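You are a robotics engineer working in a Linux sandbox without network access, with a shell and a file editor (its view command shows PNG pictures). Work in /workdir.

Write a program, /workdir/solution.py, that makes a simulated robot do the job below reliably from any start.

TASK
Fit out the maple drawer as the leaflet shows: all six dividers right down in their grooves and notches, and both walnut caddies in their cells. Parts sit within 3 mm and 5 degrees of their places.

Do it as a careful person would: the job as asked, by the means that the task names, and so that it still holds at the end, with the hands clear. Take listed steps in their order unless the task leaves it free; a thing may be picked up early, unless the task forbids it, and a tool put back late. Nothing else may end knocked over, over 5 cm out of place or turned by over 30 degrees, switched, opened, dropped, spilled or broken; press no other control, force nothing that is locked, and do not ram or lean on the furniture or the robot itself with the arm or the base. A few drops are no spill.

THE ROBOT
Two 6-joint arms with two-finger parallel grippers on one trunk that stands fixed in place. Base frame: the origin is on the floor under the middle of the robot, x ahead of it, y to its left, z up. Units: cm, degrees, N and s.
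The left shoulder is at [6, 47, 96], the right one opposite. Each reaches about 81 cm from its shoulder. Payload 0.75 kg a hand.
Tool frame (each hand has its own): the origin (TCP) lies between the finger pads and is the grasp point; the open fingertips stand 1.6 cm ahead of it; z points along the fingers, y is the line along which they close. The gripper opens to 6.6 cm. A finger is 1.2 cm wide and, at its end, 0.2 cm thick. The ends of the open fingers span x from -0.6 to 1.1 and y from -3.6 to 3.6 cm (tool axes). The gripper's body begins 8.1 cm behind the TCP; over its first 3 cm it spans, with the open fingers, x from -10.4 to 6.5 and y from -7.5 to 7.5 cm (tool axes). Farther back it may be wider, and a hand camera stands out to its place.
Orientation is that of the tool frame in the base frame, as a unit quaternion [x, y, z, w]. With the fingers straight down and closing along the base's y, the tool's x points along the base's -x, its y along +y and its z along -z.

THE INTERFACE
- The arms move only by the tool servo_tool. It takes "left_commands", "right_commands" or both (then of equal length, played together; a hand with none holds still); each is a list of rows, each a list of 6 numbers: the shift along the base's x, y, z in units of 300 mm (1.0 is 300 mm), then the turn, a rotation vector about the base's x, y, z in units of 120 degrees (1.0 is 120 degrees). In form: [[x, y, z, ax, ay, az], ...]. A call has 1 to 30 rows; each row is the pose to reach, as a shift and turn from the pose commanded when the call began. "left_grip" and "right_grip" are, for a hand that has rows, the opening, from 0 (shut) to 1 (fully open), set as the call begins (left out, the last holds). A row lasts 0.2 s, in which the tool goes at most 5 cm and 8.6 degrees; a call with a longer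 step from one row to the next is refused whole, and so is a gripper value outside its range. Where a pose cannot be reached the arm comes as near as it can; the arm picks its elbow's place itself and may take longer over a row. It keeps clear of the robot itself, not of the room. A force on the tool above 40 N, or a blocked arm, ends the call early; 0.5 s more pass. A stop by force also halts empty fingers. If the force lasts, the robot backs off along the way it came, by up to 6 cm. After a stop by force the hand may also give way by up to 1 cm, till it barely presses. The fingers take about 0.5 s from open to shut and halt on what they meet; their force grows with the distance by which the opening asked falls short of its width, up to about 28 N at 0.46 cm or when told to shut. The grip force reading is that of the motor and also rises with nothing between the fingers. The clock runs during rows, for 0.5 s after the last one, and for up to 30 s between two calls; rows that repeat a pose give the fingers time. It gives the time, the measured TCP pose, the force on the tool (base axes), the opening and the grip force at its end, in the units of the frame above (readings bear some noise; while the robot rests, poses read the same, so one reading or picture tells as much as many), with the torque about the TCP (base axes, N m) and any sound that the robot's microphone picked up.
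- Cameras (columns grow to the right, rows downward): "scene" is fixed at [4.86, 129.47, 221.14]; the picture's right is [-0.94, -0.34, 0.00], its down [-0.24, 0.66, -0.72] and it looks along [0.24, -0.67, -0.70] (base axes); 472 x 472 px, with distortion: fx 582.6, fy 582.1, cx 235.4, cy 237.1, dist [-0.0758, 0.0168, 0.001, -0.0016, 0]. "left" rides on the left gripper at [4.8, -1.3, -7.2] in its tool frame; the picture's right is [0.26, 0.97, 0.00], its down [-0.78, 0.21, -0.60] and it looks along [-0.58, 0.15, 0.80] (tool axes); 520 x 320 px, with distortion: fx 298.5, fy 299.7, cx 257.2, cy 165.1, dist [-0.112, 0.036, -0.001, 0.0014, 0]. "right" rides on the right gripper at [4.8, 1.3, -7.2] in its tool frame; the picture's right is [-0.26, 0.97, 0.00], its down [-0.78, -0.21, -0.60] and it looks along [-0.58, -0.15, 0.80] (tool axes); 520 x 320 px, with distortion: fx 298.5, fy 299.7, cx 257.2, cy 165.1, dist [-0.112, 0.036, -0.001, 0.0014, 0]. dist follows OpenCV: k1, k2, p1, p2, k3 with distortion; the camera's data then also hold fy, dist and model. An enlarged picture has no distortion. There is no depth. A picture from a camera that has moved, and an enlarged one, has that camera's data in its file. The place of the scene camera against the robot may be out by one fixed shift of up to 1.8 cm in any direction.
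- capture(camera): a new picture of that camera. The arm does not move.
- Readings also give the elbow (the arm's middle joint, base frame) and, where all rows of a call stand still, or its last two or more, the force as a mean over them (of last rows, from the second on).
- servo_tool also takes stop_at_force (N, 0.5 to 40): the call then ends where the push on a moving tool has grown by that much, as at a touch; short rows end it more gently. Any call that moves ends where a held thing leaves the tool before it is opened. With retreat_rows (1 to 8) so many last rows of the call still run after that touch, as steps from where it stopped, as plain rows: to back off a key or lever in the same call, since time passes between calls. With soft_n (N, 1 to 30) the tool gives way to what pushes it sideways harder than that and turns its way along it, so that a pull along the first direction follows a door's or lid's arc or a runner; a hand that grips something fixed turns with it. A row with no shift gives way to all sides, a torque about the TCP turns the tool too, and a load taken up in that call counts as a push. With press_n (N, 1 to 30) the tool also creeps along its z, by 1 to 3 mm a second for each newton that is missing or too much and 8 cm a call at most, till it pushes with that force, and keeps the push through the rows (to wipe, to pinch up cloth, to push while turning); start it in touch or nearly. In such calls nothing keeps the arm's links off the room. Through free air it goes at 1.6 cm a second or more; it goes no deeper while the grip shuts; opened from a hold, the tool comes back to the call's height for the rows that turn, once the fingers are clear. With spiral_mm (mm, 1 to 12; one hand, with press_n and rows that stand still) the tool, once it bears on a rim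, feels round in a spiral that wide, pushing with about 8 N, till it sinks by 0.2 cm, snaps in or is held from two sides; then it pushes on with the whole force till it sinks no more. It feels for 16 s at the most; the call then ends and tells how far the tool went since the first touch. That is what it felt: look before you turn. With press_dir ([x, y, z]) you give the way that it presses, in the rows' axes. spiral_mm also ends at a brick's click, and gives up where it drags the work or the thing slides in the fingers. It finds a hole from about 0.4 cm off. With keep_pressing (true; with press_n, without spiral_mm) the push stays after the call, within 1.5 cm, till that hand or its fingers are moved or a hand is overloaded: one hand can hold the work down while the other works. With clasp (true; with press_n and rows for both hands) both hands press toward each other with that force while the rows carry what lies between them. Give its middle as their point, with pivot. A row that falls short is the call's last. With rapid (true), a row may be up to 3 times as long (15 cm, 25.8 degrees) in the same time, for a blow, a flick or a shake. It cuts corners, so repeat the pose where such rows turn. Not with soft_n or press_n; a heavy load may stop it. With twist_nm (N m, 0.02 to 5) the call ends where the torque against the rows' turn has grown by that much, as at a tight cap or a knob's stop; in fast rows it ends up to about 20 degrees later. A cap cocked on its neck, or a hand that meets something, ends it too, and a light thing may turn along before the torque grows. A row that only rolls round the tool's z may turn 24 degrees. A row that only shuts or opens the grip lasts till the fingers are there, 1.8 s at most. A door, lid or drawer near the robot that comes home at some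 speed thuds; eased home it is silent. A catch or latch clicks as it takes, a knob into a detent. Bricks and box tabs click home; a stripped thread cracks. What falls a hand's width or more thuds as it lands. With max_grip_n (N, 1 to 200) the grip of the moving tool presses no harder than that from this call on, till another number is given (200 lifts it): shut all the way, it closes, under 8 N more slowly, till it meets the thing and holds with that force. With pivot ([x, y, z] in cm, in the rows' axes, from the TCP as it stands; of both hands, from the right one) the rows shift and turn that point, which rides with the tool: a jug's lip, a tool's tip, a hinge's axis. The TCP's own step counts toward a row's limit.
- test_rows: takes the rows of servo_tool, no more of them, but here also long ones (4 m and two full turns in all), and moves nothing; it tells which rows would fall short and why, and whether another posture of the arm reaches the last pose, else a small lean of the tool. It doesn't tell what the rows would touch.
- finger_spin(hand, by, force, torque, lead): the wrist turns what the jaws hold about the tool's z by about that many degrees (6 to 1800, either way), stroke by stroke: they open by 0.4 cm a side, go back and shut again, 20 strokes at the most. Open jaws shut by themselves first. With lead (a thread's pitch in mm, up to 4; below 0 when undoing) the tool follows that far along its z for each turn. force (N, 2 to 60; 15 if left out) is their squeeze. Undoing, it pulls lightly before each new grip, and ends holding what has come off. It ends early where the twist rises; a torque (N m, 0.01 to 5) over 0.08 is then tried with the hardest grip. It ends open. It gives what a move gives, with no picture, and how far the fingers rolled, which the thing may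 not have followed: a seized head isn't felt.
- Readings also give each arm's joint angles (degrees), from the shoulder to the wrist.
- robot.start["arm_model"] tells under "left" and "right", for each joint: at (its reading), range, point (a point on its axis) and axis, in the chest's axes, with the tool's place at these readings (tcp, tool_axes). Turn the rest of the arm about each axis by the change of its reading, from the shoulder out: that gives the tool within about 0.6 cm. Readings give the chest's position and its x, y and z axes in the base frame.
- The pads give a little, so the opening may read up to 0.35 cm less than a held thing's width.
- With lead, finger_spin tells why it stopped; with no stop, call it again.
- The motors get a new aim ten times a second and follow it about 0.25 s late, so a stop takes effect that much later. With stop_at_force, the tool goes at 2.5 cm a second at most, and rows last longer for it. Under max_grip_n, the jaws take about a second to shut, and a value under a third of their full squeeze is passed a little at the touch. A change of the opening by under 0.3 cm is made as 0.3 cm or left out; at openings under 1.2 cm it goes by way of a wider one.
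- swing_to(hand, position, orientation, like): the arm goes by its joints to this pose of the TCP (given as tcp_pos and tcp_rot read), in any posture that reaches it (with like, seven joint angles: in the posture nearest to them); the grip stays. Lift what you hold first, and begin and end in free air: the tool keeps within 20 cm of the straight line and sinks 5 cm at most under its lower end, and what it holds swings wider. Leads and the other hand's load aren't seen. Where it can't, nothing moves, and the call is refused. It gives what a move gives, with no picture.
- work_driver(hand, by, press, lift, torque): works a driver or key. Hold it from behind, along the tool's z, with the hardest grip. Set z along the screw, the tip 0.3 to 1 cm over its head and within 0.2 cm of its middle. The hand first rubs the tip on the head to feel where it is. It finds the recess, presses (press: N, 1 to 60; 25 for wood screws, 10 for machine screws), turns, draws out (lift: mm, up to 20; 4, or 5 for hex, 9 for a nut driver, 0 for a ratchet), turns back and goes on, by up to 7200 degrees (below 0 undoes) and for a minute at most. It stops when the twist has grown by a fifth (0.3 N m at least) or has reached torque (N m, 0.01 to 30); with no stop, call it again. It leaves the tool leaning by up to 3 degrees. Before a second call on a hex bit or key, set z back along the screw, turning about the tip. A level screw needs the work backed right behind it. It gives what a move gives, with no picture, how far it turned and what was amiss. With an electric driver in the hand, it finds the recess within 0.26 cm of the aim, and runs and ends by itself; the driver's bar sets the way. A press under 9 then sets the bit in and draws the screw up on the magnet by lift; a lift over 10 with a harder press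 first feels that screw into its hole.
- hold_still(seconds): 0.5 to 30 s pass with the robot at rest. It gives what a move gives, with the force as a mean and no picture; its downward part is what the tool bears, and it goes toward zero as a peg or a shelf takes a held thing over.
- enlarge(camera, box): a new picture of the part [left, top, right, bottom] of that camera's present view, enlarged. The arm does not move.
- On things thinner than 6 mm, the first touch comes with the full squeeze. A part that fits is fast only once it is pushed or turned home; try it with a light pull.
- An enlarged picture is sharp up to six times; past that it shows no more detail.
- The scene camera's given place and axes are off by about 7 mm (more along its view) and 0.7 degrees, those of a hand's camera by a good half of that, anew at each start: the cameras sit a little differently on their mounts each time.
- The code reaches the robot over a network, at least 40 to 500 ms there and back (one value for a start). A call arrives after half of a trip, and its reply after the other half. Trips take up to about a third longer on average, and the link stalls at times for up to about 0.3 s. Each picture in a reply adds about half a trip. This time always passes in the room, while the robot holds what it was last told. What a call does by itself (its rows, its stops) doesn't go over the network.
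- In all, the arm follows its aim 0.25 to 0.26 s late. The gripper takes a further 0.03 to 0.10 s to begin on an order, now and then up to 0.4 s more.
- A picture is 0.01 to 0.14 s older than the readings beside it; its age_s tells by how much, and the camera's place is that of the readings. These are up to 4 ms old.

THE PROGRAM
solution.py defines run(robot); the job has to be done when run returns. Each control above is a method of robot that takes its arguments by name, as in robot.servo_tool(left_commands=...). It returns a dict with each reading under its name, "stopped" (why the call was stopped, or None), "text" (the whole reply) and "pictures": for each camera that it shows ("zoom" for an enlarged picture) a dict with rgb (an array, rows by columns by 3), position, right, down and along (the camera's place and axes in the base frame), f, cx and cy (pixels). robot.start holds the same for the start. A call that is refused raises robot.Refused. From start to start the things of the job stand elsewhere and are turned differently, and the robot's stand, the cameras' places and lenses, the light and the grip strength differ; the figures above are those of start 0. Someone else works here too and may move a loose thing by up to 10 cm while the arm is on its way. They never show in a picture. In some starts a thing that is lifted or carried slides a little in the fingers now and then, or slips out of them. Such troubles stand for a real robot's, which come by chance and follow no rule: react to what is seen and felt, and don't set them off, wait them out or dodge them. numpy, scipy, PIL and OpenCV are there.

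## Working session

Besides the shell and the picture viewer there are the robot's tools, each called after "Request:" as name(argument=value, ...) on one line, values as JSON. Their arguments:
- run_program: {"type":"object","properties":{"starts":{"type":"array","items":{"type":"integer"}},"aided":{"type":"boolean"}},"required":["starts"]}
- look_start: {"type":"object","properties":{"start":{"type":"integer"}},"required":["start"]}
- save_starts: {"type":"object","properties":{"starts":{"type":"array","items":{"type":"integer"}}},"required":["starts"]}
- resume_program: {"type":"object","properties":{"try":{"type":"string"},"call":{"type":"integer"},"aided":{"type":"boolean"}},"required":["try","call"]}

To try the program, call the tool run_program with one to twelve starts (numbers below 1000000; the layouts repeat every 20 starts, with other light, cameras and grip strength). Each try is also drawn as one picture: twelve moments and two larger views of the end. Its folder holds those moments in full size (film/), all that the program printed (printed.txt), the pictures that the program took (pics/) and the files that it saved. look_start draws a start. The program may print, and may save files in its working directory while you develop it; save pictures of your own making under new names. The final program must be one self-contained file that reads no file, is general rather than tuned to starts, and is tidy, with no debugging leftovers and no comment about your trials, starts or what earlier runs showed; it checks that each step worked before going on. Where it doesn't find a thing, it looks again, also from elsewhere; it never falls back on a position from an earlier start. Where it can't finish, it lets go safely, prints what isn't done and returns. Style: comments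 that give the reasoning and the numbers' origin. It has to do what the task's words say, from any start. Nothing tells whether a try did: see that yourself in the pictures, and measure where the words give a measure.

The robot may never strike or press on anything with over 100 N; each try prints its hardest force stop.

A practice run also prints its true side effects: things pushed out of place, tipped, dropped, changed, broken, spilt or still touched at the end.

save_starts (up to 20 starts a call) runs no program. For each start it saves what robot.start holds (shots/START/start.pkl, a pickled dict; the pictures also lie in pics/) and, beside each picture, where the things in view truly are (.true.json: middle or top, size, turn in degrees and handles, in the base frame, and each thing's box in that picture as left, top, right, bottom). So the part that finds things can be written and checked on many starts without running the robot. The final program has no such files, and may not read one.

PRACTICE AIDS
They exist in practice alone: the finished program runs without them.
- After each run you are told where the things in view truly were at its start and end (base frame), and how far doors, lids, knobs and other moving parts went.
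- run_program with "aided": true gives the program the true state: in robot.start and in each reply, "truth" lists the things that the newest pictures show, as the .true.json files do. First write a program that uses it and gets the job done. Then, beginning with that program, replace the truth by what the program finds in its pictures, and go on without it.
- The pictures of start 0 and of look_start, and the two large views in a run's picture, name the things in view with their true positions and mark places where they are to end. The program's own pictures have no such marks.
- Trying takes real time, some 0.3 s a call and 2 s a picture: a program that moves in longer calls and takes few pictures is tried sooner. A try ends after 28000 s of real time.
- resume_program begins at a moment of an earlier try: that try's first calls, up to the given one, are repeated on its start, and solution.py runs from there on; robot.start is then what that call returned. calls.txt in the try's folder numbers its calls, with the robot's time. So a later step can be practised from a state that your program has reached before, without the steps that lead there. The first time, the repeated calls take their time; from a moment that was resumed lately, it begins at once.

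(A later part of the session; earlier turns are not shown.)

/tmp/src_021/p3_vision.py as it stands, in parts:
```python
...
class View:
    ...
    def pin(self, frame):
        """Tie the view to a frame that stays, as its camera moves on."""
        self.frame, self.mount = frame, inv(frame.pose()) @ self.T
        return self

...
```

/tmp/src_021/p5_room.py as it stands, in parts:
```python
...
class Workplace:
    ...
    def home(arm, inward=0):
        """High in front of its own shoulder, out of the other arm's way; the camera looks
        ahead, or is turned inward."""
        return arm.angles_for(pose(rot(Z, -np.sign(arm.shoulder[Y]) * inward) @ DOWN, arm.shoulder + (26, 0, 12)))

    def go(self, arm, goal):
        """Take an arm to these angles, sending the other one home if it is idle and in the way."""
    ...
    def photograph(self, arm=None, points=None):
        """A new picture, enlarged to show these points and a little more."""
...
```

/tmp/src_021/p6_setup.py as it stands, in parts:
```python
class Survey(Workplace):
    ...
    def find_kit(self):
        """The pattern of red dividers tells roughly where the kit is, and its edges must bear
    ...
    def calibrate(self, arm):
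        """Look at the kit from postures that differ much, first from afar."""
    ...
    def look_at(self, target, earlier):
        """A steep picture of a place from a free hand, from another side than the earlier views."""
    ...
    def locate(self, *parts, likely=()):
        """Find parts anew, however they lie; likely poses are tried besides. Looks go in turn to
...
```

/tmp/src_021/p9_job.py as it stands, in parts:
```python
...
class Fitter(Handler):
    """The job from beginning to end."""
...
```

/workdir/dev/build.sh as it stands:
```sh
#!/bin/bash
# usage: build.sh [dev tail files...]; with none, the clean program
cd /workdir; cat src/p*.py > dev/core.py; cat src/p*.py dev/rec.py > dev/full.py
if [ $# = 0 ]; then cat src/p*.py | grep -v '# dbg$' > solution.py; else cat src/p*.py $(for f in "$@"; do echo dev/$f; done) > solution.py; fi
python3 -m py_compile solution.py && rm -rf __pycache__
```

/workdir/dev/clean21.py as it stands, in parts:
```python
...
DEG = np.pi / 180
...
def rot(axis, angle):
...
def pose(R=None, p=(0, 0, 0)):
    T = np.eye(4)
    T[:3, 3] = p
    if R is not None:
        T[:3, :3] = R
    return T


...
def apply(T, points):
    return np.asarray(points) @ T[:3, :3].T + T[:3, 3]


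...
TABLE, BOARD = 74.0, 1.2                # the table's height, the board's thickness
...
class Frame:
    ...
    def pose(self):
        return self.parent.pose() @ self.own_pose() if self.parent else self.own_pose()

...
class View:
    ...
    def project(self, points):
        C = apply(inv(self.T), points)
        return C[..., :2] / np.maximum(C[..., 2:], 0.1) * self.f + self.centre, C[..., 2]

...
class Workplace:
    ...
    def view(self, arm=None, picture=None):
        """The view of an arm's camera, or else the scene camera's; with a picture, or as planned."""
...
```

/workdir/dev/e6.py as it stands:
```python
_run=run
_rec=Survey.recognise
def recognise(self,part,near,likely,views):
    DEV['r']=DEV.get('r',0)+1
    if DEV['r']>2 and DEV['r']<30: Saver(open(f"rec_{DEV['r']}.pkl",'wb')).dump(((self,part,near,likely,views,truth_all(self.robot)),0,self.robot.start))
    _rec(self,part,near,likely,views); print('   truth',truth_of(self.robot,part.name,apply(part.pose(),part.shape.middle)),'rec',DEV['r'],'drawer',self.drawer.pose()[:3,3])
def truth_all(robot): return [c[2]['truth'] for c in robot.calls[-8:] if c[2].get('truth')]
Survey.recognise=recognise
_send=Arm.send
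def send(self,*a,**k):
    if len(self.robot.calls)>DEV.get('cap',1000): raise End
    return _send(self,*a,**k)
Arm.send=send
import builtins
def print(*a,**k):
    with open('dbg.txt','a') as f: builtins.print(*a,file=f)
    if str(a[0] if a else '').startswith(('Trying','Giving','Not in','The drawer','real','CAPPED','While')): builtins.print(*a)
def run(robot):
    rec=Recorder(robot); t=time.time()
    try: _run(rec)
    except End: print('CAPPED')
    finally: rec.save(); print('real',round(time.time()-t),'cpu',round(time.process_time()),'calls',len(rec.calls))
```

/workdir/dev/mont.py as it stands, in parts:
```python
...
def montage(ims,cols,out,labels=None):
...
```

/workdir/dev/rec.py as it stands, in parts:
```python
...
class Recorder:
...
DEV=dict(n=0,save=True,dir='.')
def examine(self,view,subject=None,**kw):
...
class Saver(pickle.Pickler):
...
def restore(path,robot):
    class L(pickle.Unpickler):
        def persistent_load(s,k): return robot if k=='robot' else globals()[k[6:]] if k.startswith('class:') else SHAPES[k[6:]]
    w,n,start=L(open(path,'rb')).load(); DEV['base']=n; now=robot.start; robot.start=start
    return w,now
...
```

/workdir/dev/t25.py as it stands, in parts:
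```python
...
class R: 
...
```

```bash
cd /workdir/dev; cat t25.py | head -30; grep "NONE\|LOOP\|NOMEET" /tmp/cover1.txt; for s in 42 46 52; do echo == $s; grep -v '^  look\|^   colour\|^@\|^   edges' ../runs/020_start$s/dbg.txt | tail -n 34 | uniq | cut -c1-150 | awk 'NR<26'; done
```

```text
from full import *
import sys
class R: 
    start=None; calls=[]
def load(path):
    r=R(); w,_=restore(path,r); return w
if __name__=='__main__':
  for run in ('013_start20','013_start32'):
    w=load(f'../runs/{run}/state_0.pkl'); K=w.drawer.pose(); part=w.parts[0]
    print(run,unstep(K))
    for arm in w.arms:
        print(arm.name,'zeros',arm.links.zeros/DEG,'lim',(arm.links.limits/DEG).round().tolist(),arm.links.lengths,arm.links.crank/DEG)
        for along in (6,7.5,9,10.5,12,13):
            row=[]
            for lean in (30,35,40,45,50,55,60):
                best=None
                for s in (1,-1):
                  for flip in (0,np.pi):
                    G=pose(rot(Y,s*lean*DEG)@rot(Z,flip)@DOWN,(s*along,0,4))@pose(p=(-0.4,0,0))
                    T=K@places()[0][0]@G
                    qs=[arm.angles_for(raised(T,h),-20*DEG) for h in (0,LIFT)]
                    if all(q is not None for q in qs):
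                        b=(min(min(q[2],q[2]+arm.links.zeros[2])-arm.links.crank for q in qs)/DEG,min(min(q[4],q[4]+arm.links.zeros[4]) for q in qs)/DEG)
                        if best is None or b>best: best=b
                row.append('%3.0f/%3.0f'%best if best else '   -   ')
            print('  ',along,*row)
1 014_start20 0 [ 7.84 19.06  0.93] [-76.   0.  -1.] NONE 9s
5 014_start20 0 [ 9.   20.09  1.84] [-50.   0.   0.] NONE 7s
11 014_start20 0 [ 27.96 -11.26  -0.9 ] [ 90.  -0. -75.] NONE 4s
15 014_start20 0 [7.89 9.41 0.9 ] [86.  2.  1.] NONE 5s
28 014_start20 1 [ 1.35 18.84  2.22] [35.  0. -3.] NONE 2s
68 014_start20 4 [-9.22 -1.51  4.54] [  80.  -42. -134.] NONE 2s
75 014_start20 4 [-6.7   8.85  4.23] [-75. -34. -25.] NONE 2s
78 014_start20 4 [  0.34 -19.19   2.49] [-15.  -0. -21.] NONE 2s
85 014_start20 5 [ -0.87 -35.07   1.34] [-65.  -0.   1.] drag33 drag33 drag33 drag33 drag34 drag34 LOOP 18s
89 014_start20 5 [ -4.5  -19.21   1.41] [-63.  -0.  -4.] drag34 drag33 drag33 drag33 drag34 drag33 LOOP 12s
129 014_start31 0 [ 1.94 24.25  2.34] [28.  0.  0.] NONE 13s
133 014_start31 0 [ 3.9  18.13  2.42] [23.  0.  1.] NONE 21s
145 014_start31 1 [ 0.14 18.93  1.23] [68.  0.  0.] drag34 drag35 drag33 drag33 drag33 drag33 LOOP 21s
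164 014_start31 2 [  1.31 -18.29   2.14] [-39.   0.   0.] NONE 29s
189 014_start31 3 [  1.74 -18.13   2.25] [-33.   0.   0.] NONE 4s
203 014_start31 4 [  5.23 -19.91   1.06] [72. -0. -0.] drag33 drag34 drag34 drag34 drag34 drag34 LOOP 64s
214 014_start31 5 [ -0.14 -31.     1.1 ] [-109.   -0.   -3.] drag33 drag34 drag33 drag33 drag33 drag33 LOOP 22s
== 42
   truth [33.8, -12.4, 76.5] 2.0 110 [75.2, 77.9] rec 9 drawer [37.44  8.64 75.11]
cross divider cost 33.0 right [ 0.   -1.9   1.15] [0. 1. 0.] 25.3 [ -4.02 -23.24   2.21] 311
   truth [33.2, -12.4, 76.6] 2.0 111 [75.2, 77.9] rec 10 drawer [37.43  8.64 75.12]
cross divider cost 33.2 right [ 0.   -1.96  2.52] [0.   0.97 0.26] 25.3 [ -1.69 -23.15   2.23] 329
   truth [33.6, -12.0, 76.4] 2.0 109 [75.2, 77.7] rec 11 drawer [37.41  8.63 75.12]
cross divider cost 33.6 right [ 0.   -1.96  2.52] [0.   0.97 0.26] 25.3 [ -1.71 -23.86   2.07] 346
   truth [33.7, -12.2, 76.5] 2.0 110 [75.2, 77.8] rec 12 drawer [37.41  8.64 75.12]
cross divider cost 33.9 right [ 0.   -1.73 -0.15] [0.   0.97 0.26] 25.3 [ -1.61 -21.9    2.11] 362
   truth [34.5, -11.3, 76.5] 3.0 97 [75.8, 77.2] rec 13 drawer [37.4   8.64 75.13]
cross divider cost 33.7 right [ 0.   -1.96  0.72] [0.   0.97 0.26] 25.3 [ -0.34 -22.1    1.71] 379
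   truth [35.4, -11.1, 76.5] 2.0 98 [75.8, 77.1] rec 14 drawer [37.4   8.65 75.13]
cross divider cost 33.3 right [ 0.   -1.9   1.15] [0. 1. 0.] 25.3 [ -2.51 -22.08   1.6 ] 396
   truth [34.3, -11.0, 76.5] 2.0 98 [75.8, 77.1] rec 15 drawer [37.41  8.65 75.13]
cross divider cost 33.4 right [ 0.   -1.9   1.15] [0. 1. 0.] 25.3 [ -2.   -23.43   1.57] 413
   truth [34.3, -11.8, 76.6] 3.0 98 [75.8, 77.3] rec 16 drawer [37.41  8.65 75.13]
cross divider cost 33.5 right [ 0.   -1.96  0.72] [0.   0.97 0.26] 25.3 [ -3.53 -22.86   1.72] 429
   truth [33.1, -12.1, 76.5] 3.0 108 [75.2, 77.7] rec 17 drawer [37.41  8.65 75.13]
cross divider cost 33.4 right [ 0.   -1.9   1.15] [0. 1. 0.] 25.3 [ -2.12 -23.91   2.09] 445
   truth [34.0, -12.1, 76.4] 0.0 112 [75.2, 77.7] rec 18 drawer [37.41  8.66 75.13]
cross divider cost 33.1 right [ 0.   -1.96  2.52] [0.   0.97 0.26] 25.3 [ -3.94 -22.91   2.24] 463
   truth [32.9, -12.2, 76.5] 0.0 113 [75.2, 77.7] rec 19 drawer [37.41  8.66 75.12]
cross divider cost 33.8 right [ 0.   -1.96  0.72] [0.   0.97 0.26] 25.3 [ -5.08 -22.98   2.22] 481
   truth [32.3, -12.2, 76.5] -1.0 111 [75.2, 77.7] rec 20 drawer [37.42  8.67 75.12]
cross divider cost 33.0 right [ 0.   -1.9   1.15] [0. 1. 0.] 25.3 [ -2.66 -22.99   2.12] 498
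   truth [33.4, -11.9, 76.4] -1.0 110 [75.2, 77.6] rec 21 drawer [37.42  8.67 75.11]
== 46
   truth [37.7, 4.9, 79.0] 54.0 74 [75.8, 82.3] rec 14 drawer [36.93 14.23 75.  ]
Trying again: no hand gets at the short divider.
   truth [37.7, 4.9, 79.0] 54.0 74 [75.8, 82.3] rec 15 drawer [36.9  14.19 75.02]
Trying again: no hand gets at the short divider.
   truth [37.7, 4.9, 79.0] 54.0 74 [75.8, 82.3] rec 16 drawer [36.88 14.14 75.04]
Trying again: no hand gets at the short divider.
   truth [37.7, 4.9, 79.0] 54.0 74 [75.8, 82.3] rec 17 drawer [36.86 14.08 75.06]
Trying again: no hand gets at the short divider.
   truth [37.7, 4.9, 79.0] 54.0 74 [75.8, 82.3] rec 18 drawer [36.83 14.03 75.08]
Trying again: no hand gets at the short divider.
   truth [37.7, 4.9, 79.0] 54.0 74 [75.8, 82.3] rec 19 drawer [36.8  13.99 75.1 ]
Trying again: no hand gets at the short divider.
   truth [37.7, 4.9, 79.0] 54.0 74 [75.8, 82.3] rec 20 drawer [36.76 13.94 75.12]
Trying again: no hand gets at the short divider.
   truth [37.7, 4.9, 79.0] 54.0 74 [75.8, 82.3] rec 21 drawer [36.73 13.87 75.14]
Trying again: no hand gets at the short divider.
   truth [37.7, 4.9, 79.0] 54.0 74 [75.8, 82.3] rec 22 drawer [36.65 13.8  75.18]
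Trying again: no hand gets at the short divider.
   truth [37.7, 4.9, 79.0] 54.0 74 [75.8, 82.3] rec 23 drawer [36.6  13.74 75.2 ]
short divider cost 7.6 right [-0.6  -0.98  2.5 ] [-0.26  0.97  0.  ] 5.0 None 525
   opening 4.91 [-1.3   1.77  3.36  0.2  -0.07  0.2 ]
   flips [58. 30. 16. 28.]
short divider cost 18.3 left [-4.45  0.    2.95] [1. 0. 0.] 0.6 None 542
   rendezvous 4.557156775831309 2062 [37.1   9.97 91.57]
   opening 0.53 [ 3.52 -0.17  0.88 -0.26 -0.2   0.37]
== 52
Trying again: no hand gets at the two-notch divider.
   truth [53.0, 22.6, 77.4] 0.0 37 [75.2, 79.6] rec 11 drawer [51.79 -0.93 75.2 ]
Trying again: no hand gets at the two-notch divider.
   truth [53.0, 22.6, 77.4] 0.0 37 [75.2, 79.6] rec 12 drawer [51.79 -0.93 75.21]
Trying again: no hand gets at the two-notch divider.
   truth [53.0, 22.6, 77.4] 0.0 37 [75.2, 79.6] rec 13 drawer [51.79 -0.92 75.21]
   truth [53.0, 22.6, 77.4] 0.0 37 [75.2, 79.6] rec 14 drawer [51.79 -0.91 75.21]
Trying again: no hand gets at the two-notch divider.
   truth [53.0, 22.6, 77.4] 0.0 37 [75.2, 79.6] rec 15 drawer [51.8  -0.89 75.21]
   truth [53.0, 22.6, 77.4] 0.0 37 [75.2, 79.6] rec 16 drawer [51.8  -0.89 75.21]
Trying again: no hand gets at the two-notch divider.
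   truth [53.0, 22.6, 77.4] 0.0 37 [75.2, 79.6] rec 17 drawer [51.8 -0.9 75.2]
   truth [53.0, 22.6, 77.4] 0.0 37 [75.2, 79.6] rec 18 drawer [51.79 -0.9  75.21]
   truth [53.0, 22.6, 77.4] 0.0 37 [75.2, 79.6] rec 19 drawer [51.79 -0.89 75.21]
Trying again: no hand gets at the two-notch divider.
   truth [53.0, 22.6, 77.4] 0.0 37 [75.2, 79.6] rec 20 drawer [51.79 -0.88 75.2 ]
Trying again: no hand gets at the two-notch divider.
   truth [53.0, 22.6, 77.4] 0.0 37 [75.2, 79.6] rec 21 drawer [51.8  -0.89 75.2 ]
Trying again: no hand gets at the two-notch divider.
   truth [53.0, 22.6, 77.4] 0.0 37 [75.2, 79.6] rec 22 drawer [51.8  -0.9  75.19]
Trying again: no hand gets at the two-notch divider.
   truth [53.0, 22.6, 77.4] 0.0 37 [75.2, 79.6] rec 23 drawer [51.8  -0.91 75.19]
Trying again: no hand gets at the two-notch divider.
   truth [53.0, 22.6, 77.4] 0.0 37 [75.2, 79.6] rec 24 drawer [51.8  -0.91 75.18]
Trying again: no hand gets at the two-notch divider.
```

```bash
cd /workdir/runs; ls -la 019*/log.pkl 020*/log.pkl 018*/log.pkl 017*/log.pkl 2>/dev/null | head -30; ls -d 01[4-9]*/state_0.pkl 020*/state_0.pkl | wc -l; ls 019*/state_*.pkl | wc -l;  ls -la 019_start21/state_0.pkl 020_start58/rec_3.pkl; cat ../dev/mont.py | head -20
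```

```text
44
96
-rw-r--r-- 1 agent agent  1808978 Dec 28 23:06 019_start21/state_0.pkl
-rw-r--r-- 1 agent agent 14071267 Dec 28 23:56 020_start58/rec_3.pkl
import sys,numpy as np
from PIL import Image, ImageDraw
def montage(ims,cols,out,labels=None):
    ims=[Image.fromarray(i) if isinstance(i,np.ndarray) else i for i in ims]
    w=max(i.width for i in ims); h=max(i.height for i in ims)
    W=Image.new('RGB',(w*cols,h*((len(ims)+cols-1)//cols)))
    d=ImageDraw.Draw(W)
    for k,i in enumerate(ims):
        W.paste(i,((k%cols)*w,(k//cols)*h))
        d.text(((k%cols)*w+3,(k//cols)*h+3),str(labels[k] if labels else k),fill=(255,255,0))
    W.save(out)
if __name__=='__main__':
    montage([Image.open(f) for f in sys.argv[3:]],int(sys.argv[1]),sys.argv[2],[f.split('/')[-1] for f in sys.argv[3:]])
```

```bash
cd /workdir/dev; ./build.sh rec.py e6.py; cp clean21.py ../solution.py; cat > t50.py <<'E'
from t25 import *
import json,glob
from mont import montage
ims=[]
LEAF={3:(28.9,-1.3,-91),2:(33.0,7.4,-80),4:(34.8,-10,-69),11:(33.6,-15.6,-104),6:(32.4,-5.2,-97),8:(33.9,-11.8,-104)}
for run,lay in (('019_start22',2),('019_start24',4),('019_start11',11),('019_start6',6),('019_start28',8)):
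    r=R(); w,_=restore(f'../runs/{run}/state_0.pkl',r); w.robot.start=r.start
    p=r.start['pictures']['scene']; Kc=np.array([[p['f'],0,p['cx']],[0,p.get('fy',p['f']),p['cy']],[0,0,1]]); K2=Kc.copy(); K2[1,1]=p['f']
    rgb=cv2.undistort(p['rgb'],Kc,np.array(p['dist'],float),None,K2); v=w.view(None,dict(p,rgb=rgb))
    x,y,yaw=LEAF[lay]; F=w.board.pose()@pose(rot(Z,(yaw+90)*DEG),(x,y,-BOARD))@pose(p=(-9.65,0,0))
    im=cv2.resize(rgb,None,fx=3,fy=3,interpolation=cv2.INTER_CUBIC)
    allp=[]
    for lean,col in ((26.8,(255,0,0)),(31,(0,255,0))):
        L=26.5/np.cos(lean*DEG); P=apply(F@pose(rot(Y,lean*DEG)),[(0,-21,0),(0,21,0),(0,21,L),(0,-21,L)])
        px=((v.project(P)[0]+.5)*3).astype(np.int32); allp.append(px)
        for q in px: cv2.circle(im,tuple(q),2,col,-1)
    P=apply(F,[(19.3,-21,0),(19.3,21,0)]); px=((v.project(P)[0]+.5)*3).astype(np.int32)
    for q in px: cv2.circle(im,tuple(q),2,(0,0,255),-1)
    c=np.concatenate(allp).mean(0).astype(int); c=np.clip(c-300,0,472*3-600); ims.append(im[c[1]:c[1]+600,c[0]:c[0]+600].copy())
montage(ims[:4],2,'/tmp/m.png')
E
python3 t50.py
```

```text
(no output)
```

View /tmp/m.png

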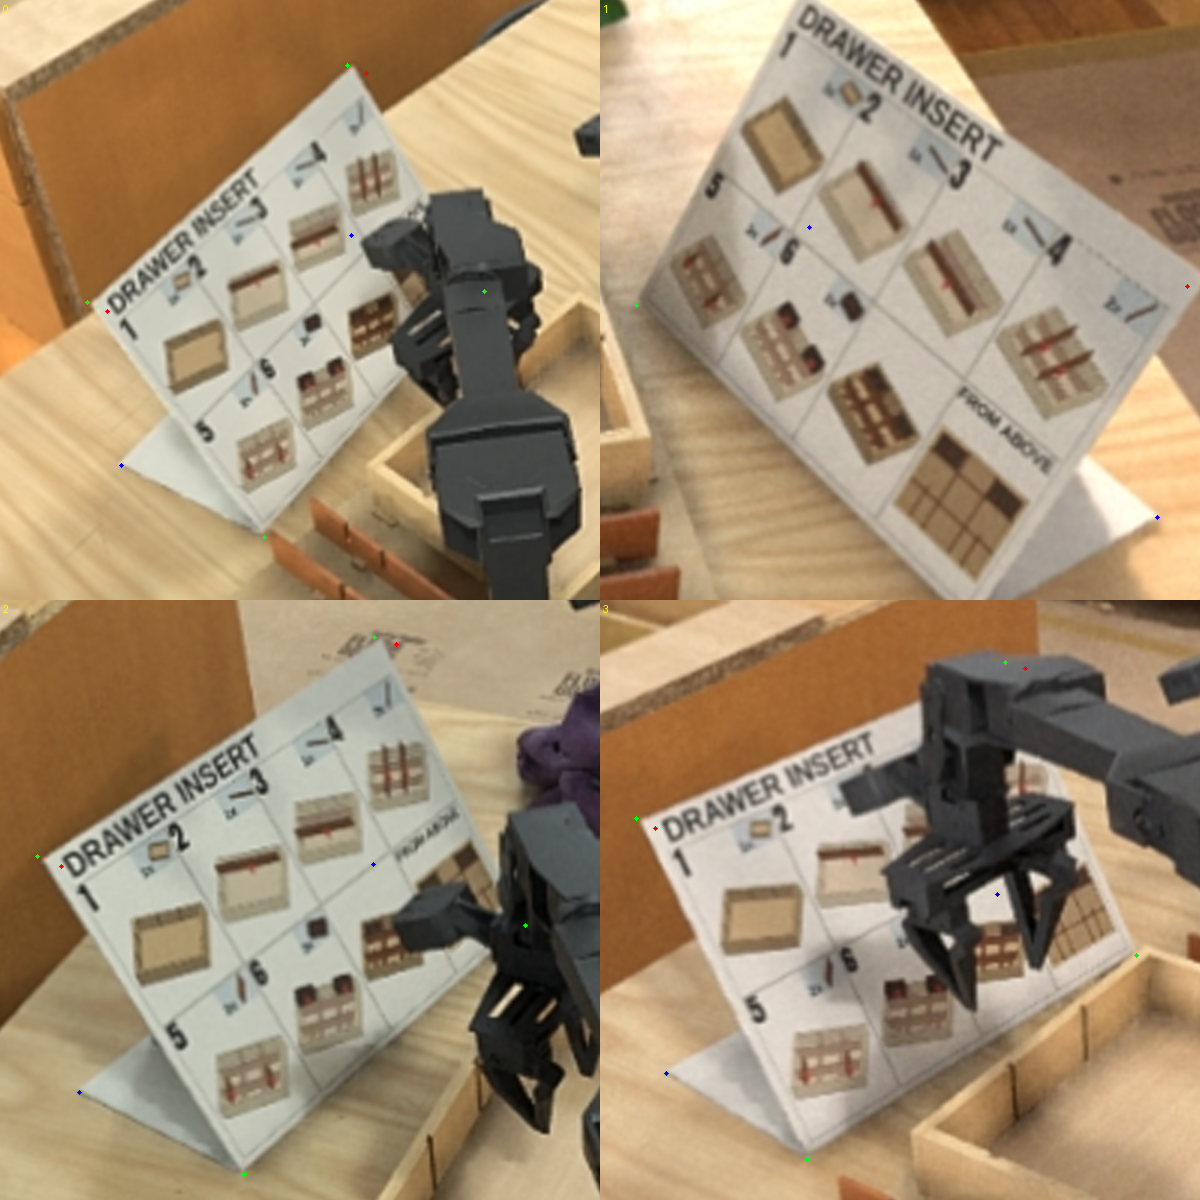

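```bash
cd /workdir/runs; for d in 019_*; do echo -n "$d: "; grep " cost " $d/dbg.txt | sed -E 's/ divider//; s/cost ([0-9.]+) (l|r)[a-z]+ .*\] ([0-9.]+) (\[.*\]|None) [0-9]+/\2 \4/' | tr -s ' ' | tr '\n' ';' | cut -c1-420; echo; done; python3 - <<'E'
import re
for l in open('/tmp/cover1.txt'):
    m=re.match(r'(\d+) (\S+) (\d) \[(.*?)\] \[(.*?)\] (.*)',l)
    if not m: continue
    p=[float(x) for x in m[4].split()]
    if abs(p[0])<12.3 and abs(p[1])<15.3 and p[2]<3.0 and int(m[3])<6: print(l.strip())
E
```

```text
019_start11: two-notch l [6.1 0. 0.6];four-notch l [-4.1 0. 0.6];cross r [0. 5.1 0.6];cross r [ 0. -5.1 0.6];short r [-7.6 10.2 0.6];short r None;short r None;short l [-7.6 10.2 0.6];short r [ -7.6 -10.2 0.6];caddy l [-4.1 5.1 5.6];caddy r [ 9.35 -10.35 0.6 ];caddy l [ 9.35 10.35 0.6 ];caddy r [ 9.35 10.35 0.6 ];caddy r None;caddy l [ 9.35 10.35 0.6 ];caddy r [ 9.35 10.35 0.6 ];caddy r None;caddy l [ 9.35 10.35 0.6 ];caddy r [ 9.

019_start17: two-notch l [6.1 0. 0.6];four-notch l [-4.1 0. 0.6];cross l [0. 5.1 0.6];cross r [ 0. -5.1 0.6];short r [1. 0. 0.6];short l [-7.6 10.2 0.6];short r [ -7.6 -10.2 0.6];caddy l [ 9.35 -10.35 0.6 ];caddy l [ 9.35 10.35 0.6 ];

019_start21: two-notch l [6.1 0. 0.6];four-notch l [-4.1 0. 0.6];cross r [0. 5.1 0.6];cross r [ 0. -5.1 0.6];short r [1. 0. 0.6];short l [-7.6 10.2 0.6];short r [ -7.6 -10.2 0.6];caddy l [-4.1 5.1 5.6];caddy r [ 9.35 -10.35 0.6 ];caddy l [ 9.35 10.35 0.6 ];

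019_start22: two-notch l [6.1 0. 0.6];four-notch l [-4.1 0. 0.6];cross r [1. 0. 0.6];cross l [0. 5.1 0.6];cross r [ 0. -5.1 0.6];short r [1. 0. 0.6];short l [-7.6 10.2 0.6];short r [ -7.6 -10.2 0.6];caddy l [ 9.35 -10.35 0.6 ];caddy l [ 9.35 -10.35 0.6 ];caddy l [ 9.35 10.35 0.6 ];

019_start24: two-notch l [6.1 0. 0.6];four-notch l [-4.1 0. 0.6];cross r [0. 5.1 0.6];cross r [ 0. -5.1 0.6];short r [-7.6 10.2 0.6];short r [ -7.6 -10.2 0.6];caddy l [-4.1 5.1 5.6];caddy r [ 9.35 -10.35 0.6 ];caddy l [ 9.35 10.35 0.6 ];caddy l [ 9.35 10.35 0.6 ];caddy l [ 9.35 10.35 0.6 ];

019_start28: two-notch l [6.1 0. 0.6];four-notch l [-4.1 0. 0.6];cross r [0. 5.1 0.6];cross r [ 0. -5.1 0.6];short r [1. 0. 0.6];short l [-7.6 10.2 0.6];short r [ -7.6 -10.2 0.6];caddy l [-4.1 -5.1 5.6];caddy r None;caddy l [-4.1 -5.1 5.6];caddy r [ 9.35 -10.35 0.6 ];caddy l [ 9.35 10.35 0.6 ];

019_start29: two-notch l [6.1 0. 0.6];four-notch l [-4.1 0. 0.6];cross r [0. 5.1 0.6];cross r [ 0. -5.1 0.6];short r [1. 0. 0.6];short l [-7.6 10.2 0.6];short r [ -7.6 -10.2 0.6];caddy l [-4.1 5.1 5.6];caddy r [ 9.35 -10.35 0.6 ];caddy l [ 9.35 10.35 0.6 ];

019_start30: two-notch l [6.1 0. 0.6];four-notch l [-4.1 0. 0.6];cross r [0. 5.1 0.6];cross r [ 0. -5.1 0.6];short r [1. 0. 0.6];short l [-7.6 10.2 0.6];short r [ -7.6 -10.2 0.6];caddy l [-4.1 -5.1 5.6];caddy l [-4.1 -5.1 5.6];caddy l [-4.1 -5.1 5.6];caddy r [ 9.35 -10.35 0.6 ];caddy l [ 9.35 10.35 0.6 ];

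019_start33: two-notch l [6.1 0. 0.6];four-notch l [-4.1 0. 0.6];cross l [0. 5.1 0.6];cross r [ 0. -5.1 0.6];short r [1. 0. 0.6];short l [-7.6 10.2 0.6];short r [ -7.6 -10.2 0.6];caddy l [ 9.35 -10.35 0.6 ];caddy l [ 9.35 10.35 0.6 ];

019_start47: two-notch l [6.1 0. 0.6];four-notch l [-4.1 0. 0.6];cross r [1. 0. 0.6];cross l [0. 5.1 0.6];cross r [ 0. -5.1 0.6];short r [1. 0. 0.6];short l [-7.6 10.2 0.6];short r [ -7.6 -10.2 0.6];caddy l [ 9.35 -10.35 0.6 ];caddy l None;caddy r [-4.1 -5.1 5.6];caddy l [ 9.35 10.35 0.6 ];

019_start57: two-notch l [6.1 0. 0.6];four-notch l [-4.1 0. 0.6];cross l [0. 5.1 0.6];cross r [ 0. -5.1 0.6];short r [-8.2 0. 0.6];short l [-7.6 10.2 0.6];short r [ -7.6 -10.2 0.6];short r [ -7.6 -10.2 0.6];caddy l [ 9.35 -10.35 0.6 ];caddy l [ 9.35 10.35 0.6 ];

019_start6: two-notch l [6.1 0. 0.6];four-notch l [-4.1 0. 0.6];cross l [0. 5.1 0.6];cross r [ 0. -5.1 0.6];short r [1. 0. 0.6];short l [-7.6 10.2 0.6];short r [ -7.6 -10.2 0.6];caddy l [ 9.35 -10.35 0.6 ];caddy l [ 9.35 10.35 0.6 ];caddy r [-4.1 -5.1 5.6];caddy r None;caddy l [ 9.35 10.35 0.6 ];

13 014_start20 0 [-0.36  0.    2.82] [-0.  2.  0.] in8 2s
15 014_start20 0 [7.89 9.41 0.9 ] [86.  2.  1.] NONE 5s
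```

```bash
cd /workdir/dev; cat > e9.py <<'E'
# only the survey, keeping views of the leaflet
def work(self):
    self.find_kit()
    for arm in self.arms: self.calibrate(arm)
    self.locate(*self.caddies)
    for arm in self.arms: self.go(arm,self.home(arm))
    views=[self.photograph().pin(self.drawer)]
    for side in (-1,1):
        view=self.look_at(apply(self.board.pose(),(26,14*side,5)),views); self.examine(view); views.append(view.pin(self.drawer))
    Saver(open('leaf.pkl','wb')).dump(((self,views,[c[2]['truth'] for c in self.robot.calls if c[2].get('truth')]),0,self.robot.start))
Fitter.work=work
Fitter.finish=lambda self:None
Recorder.save=lambda s:None
DEV['save']=False
E
./build.sh rec.py e6.py e9.py
```

```text
(no output)
```

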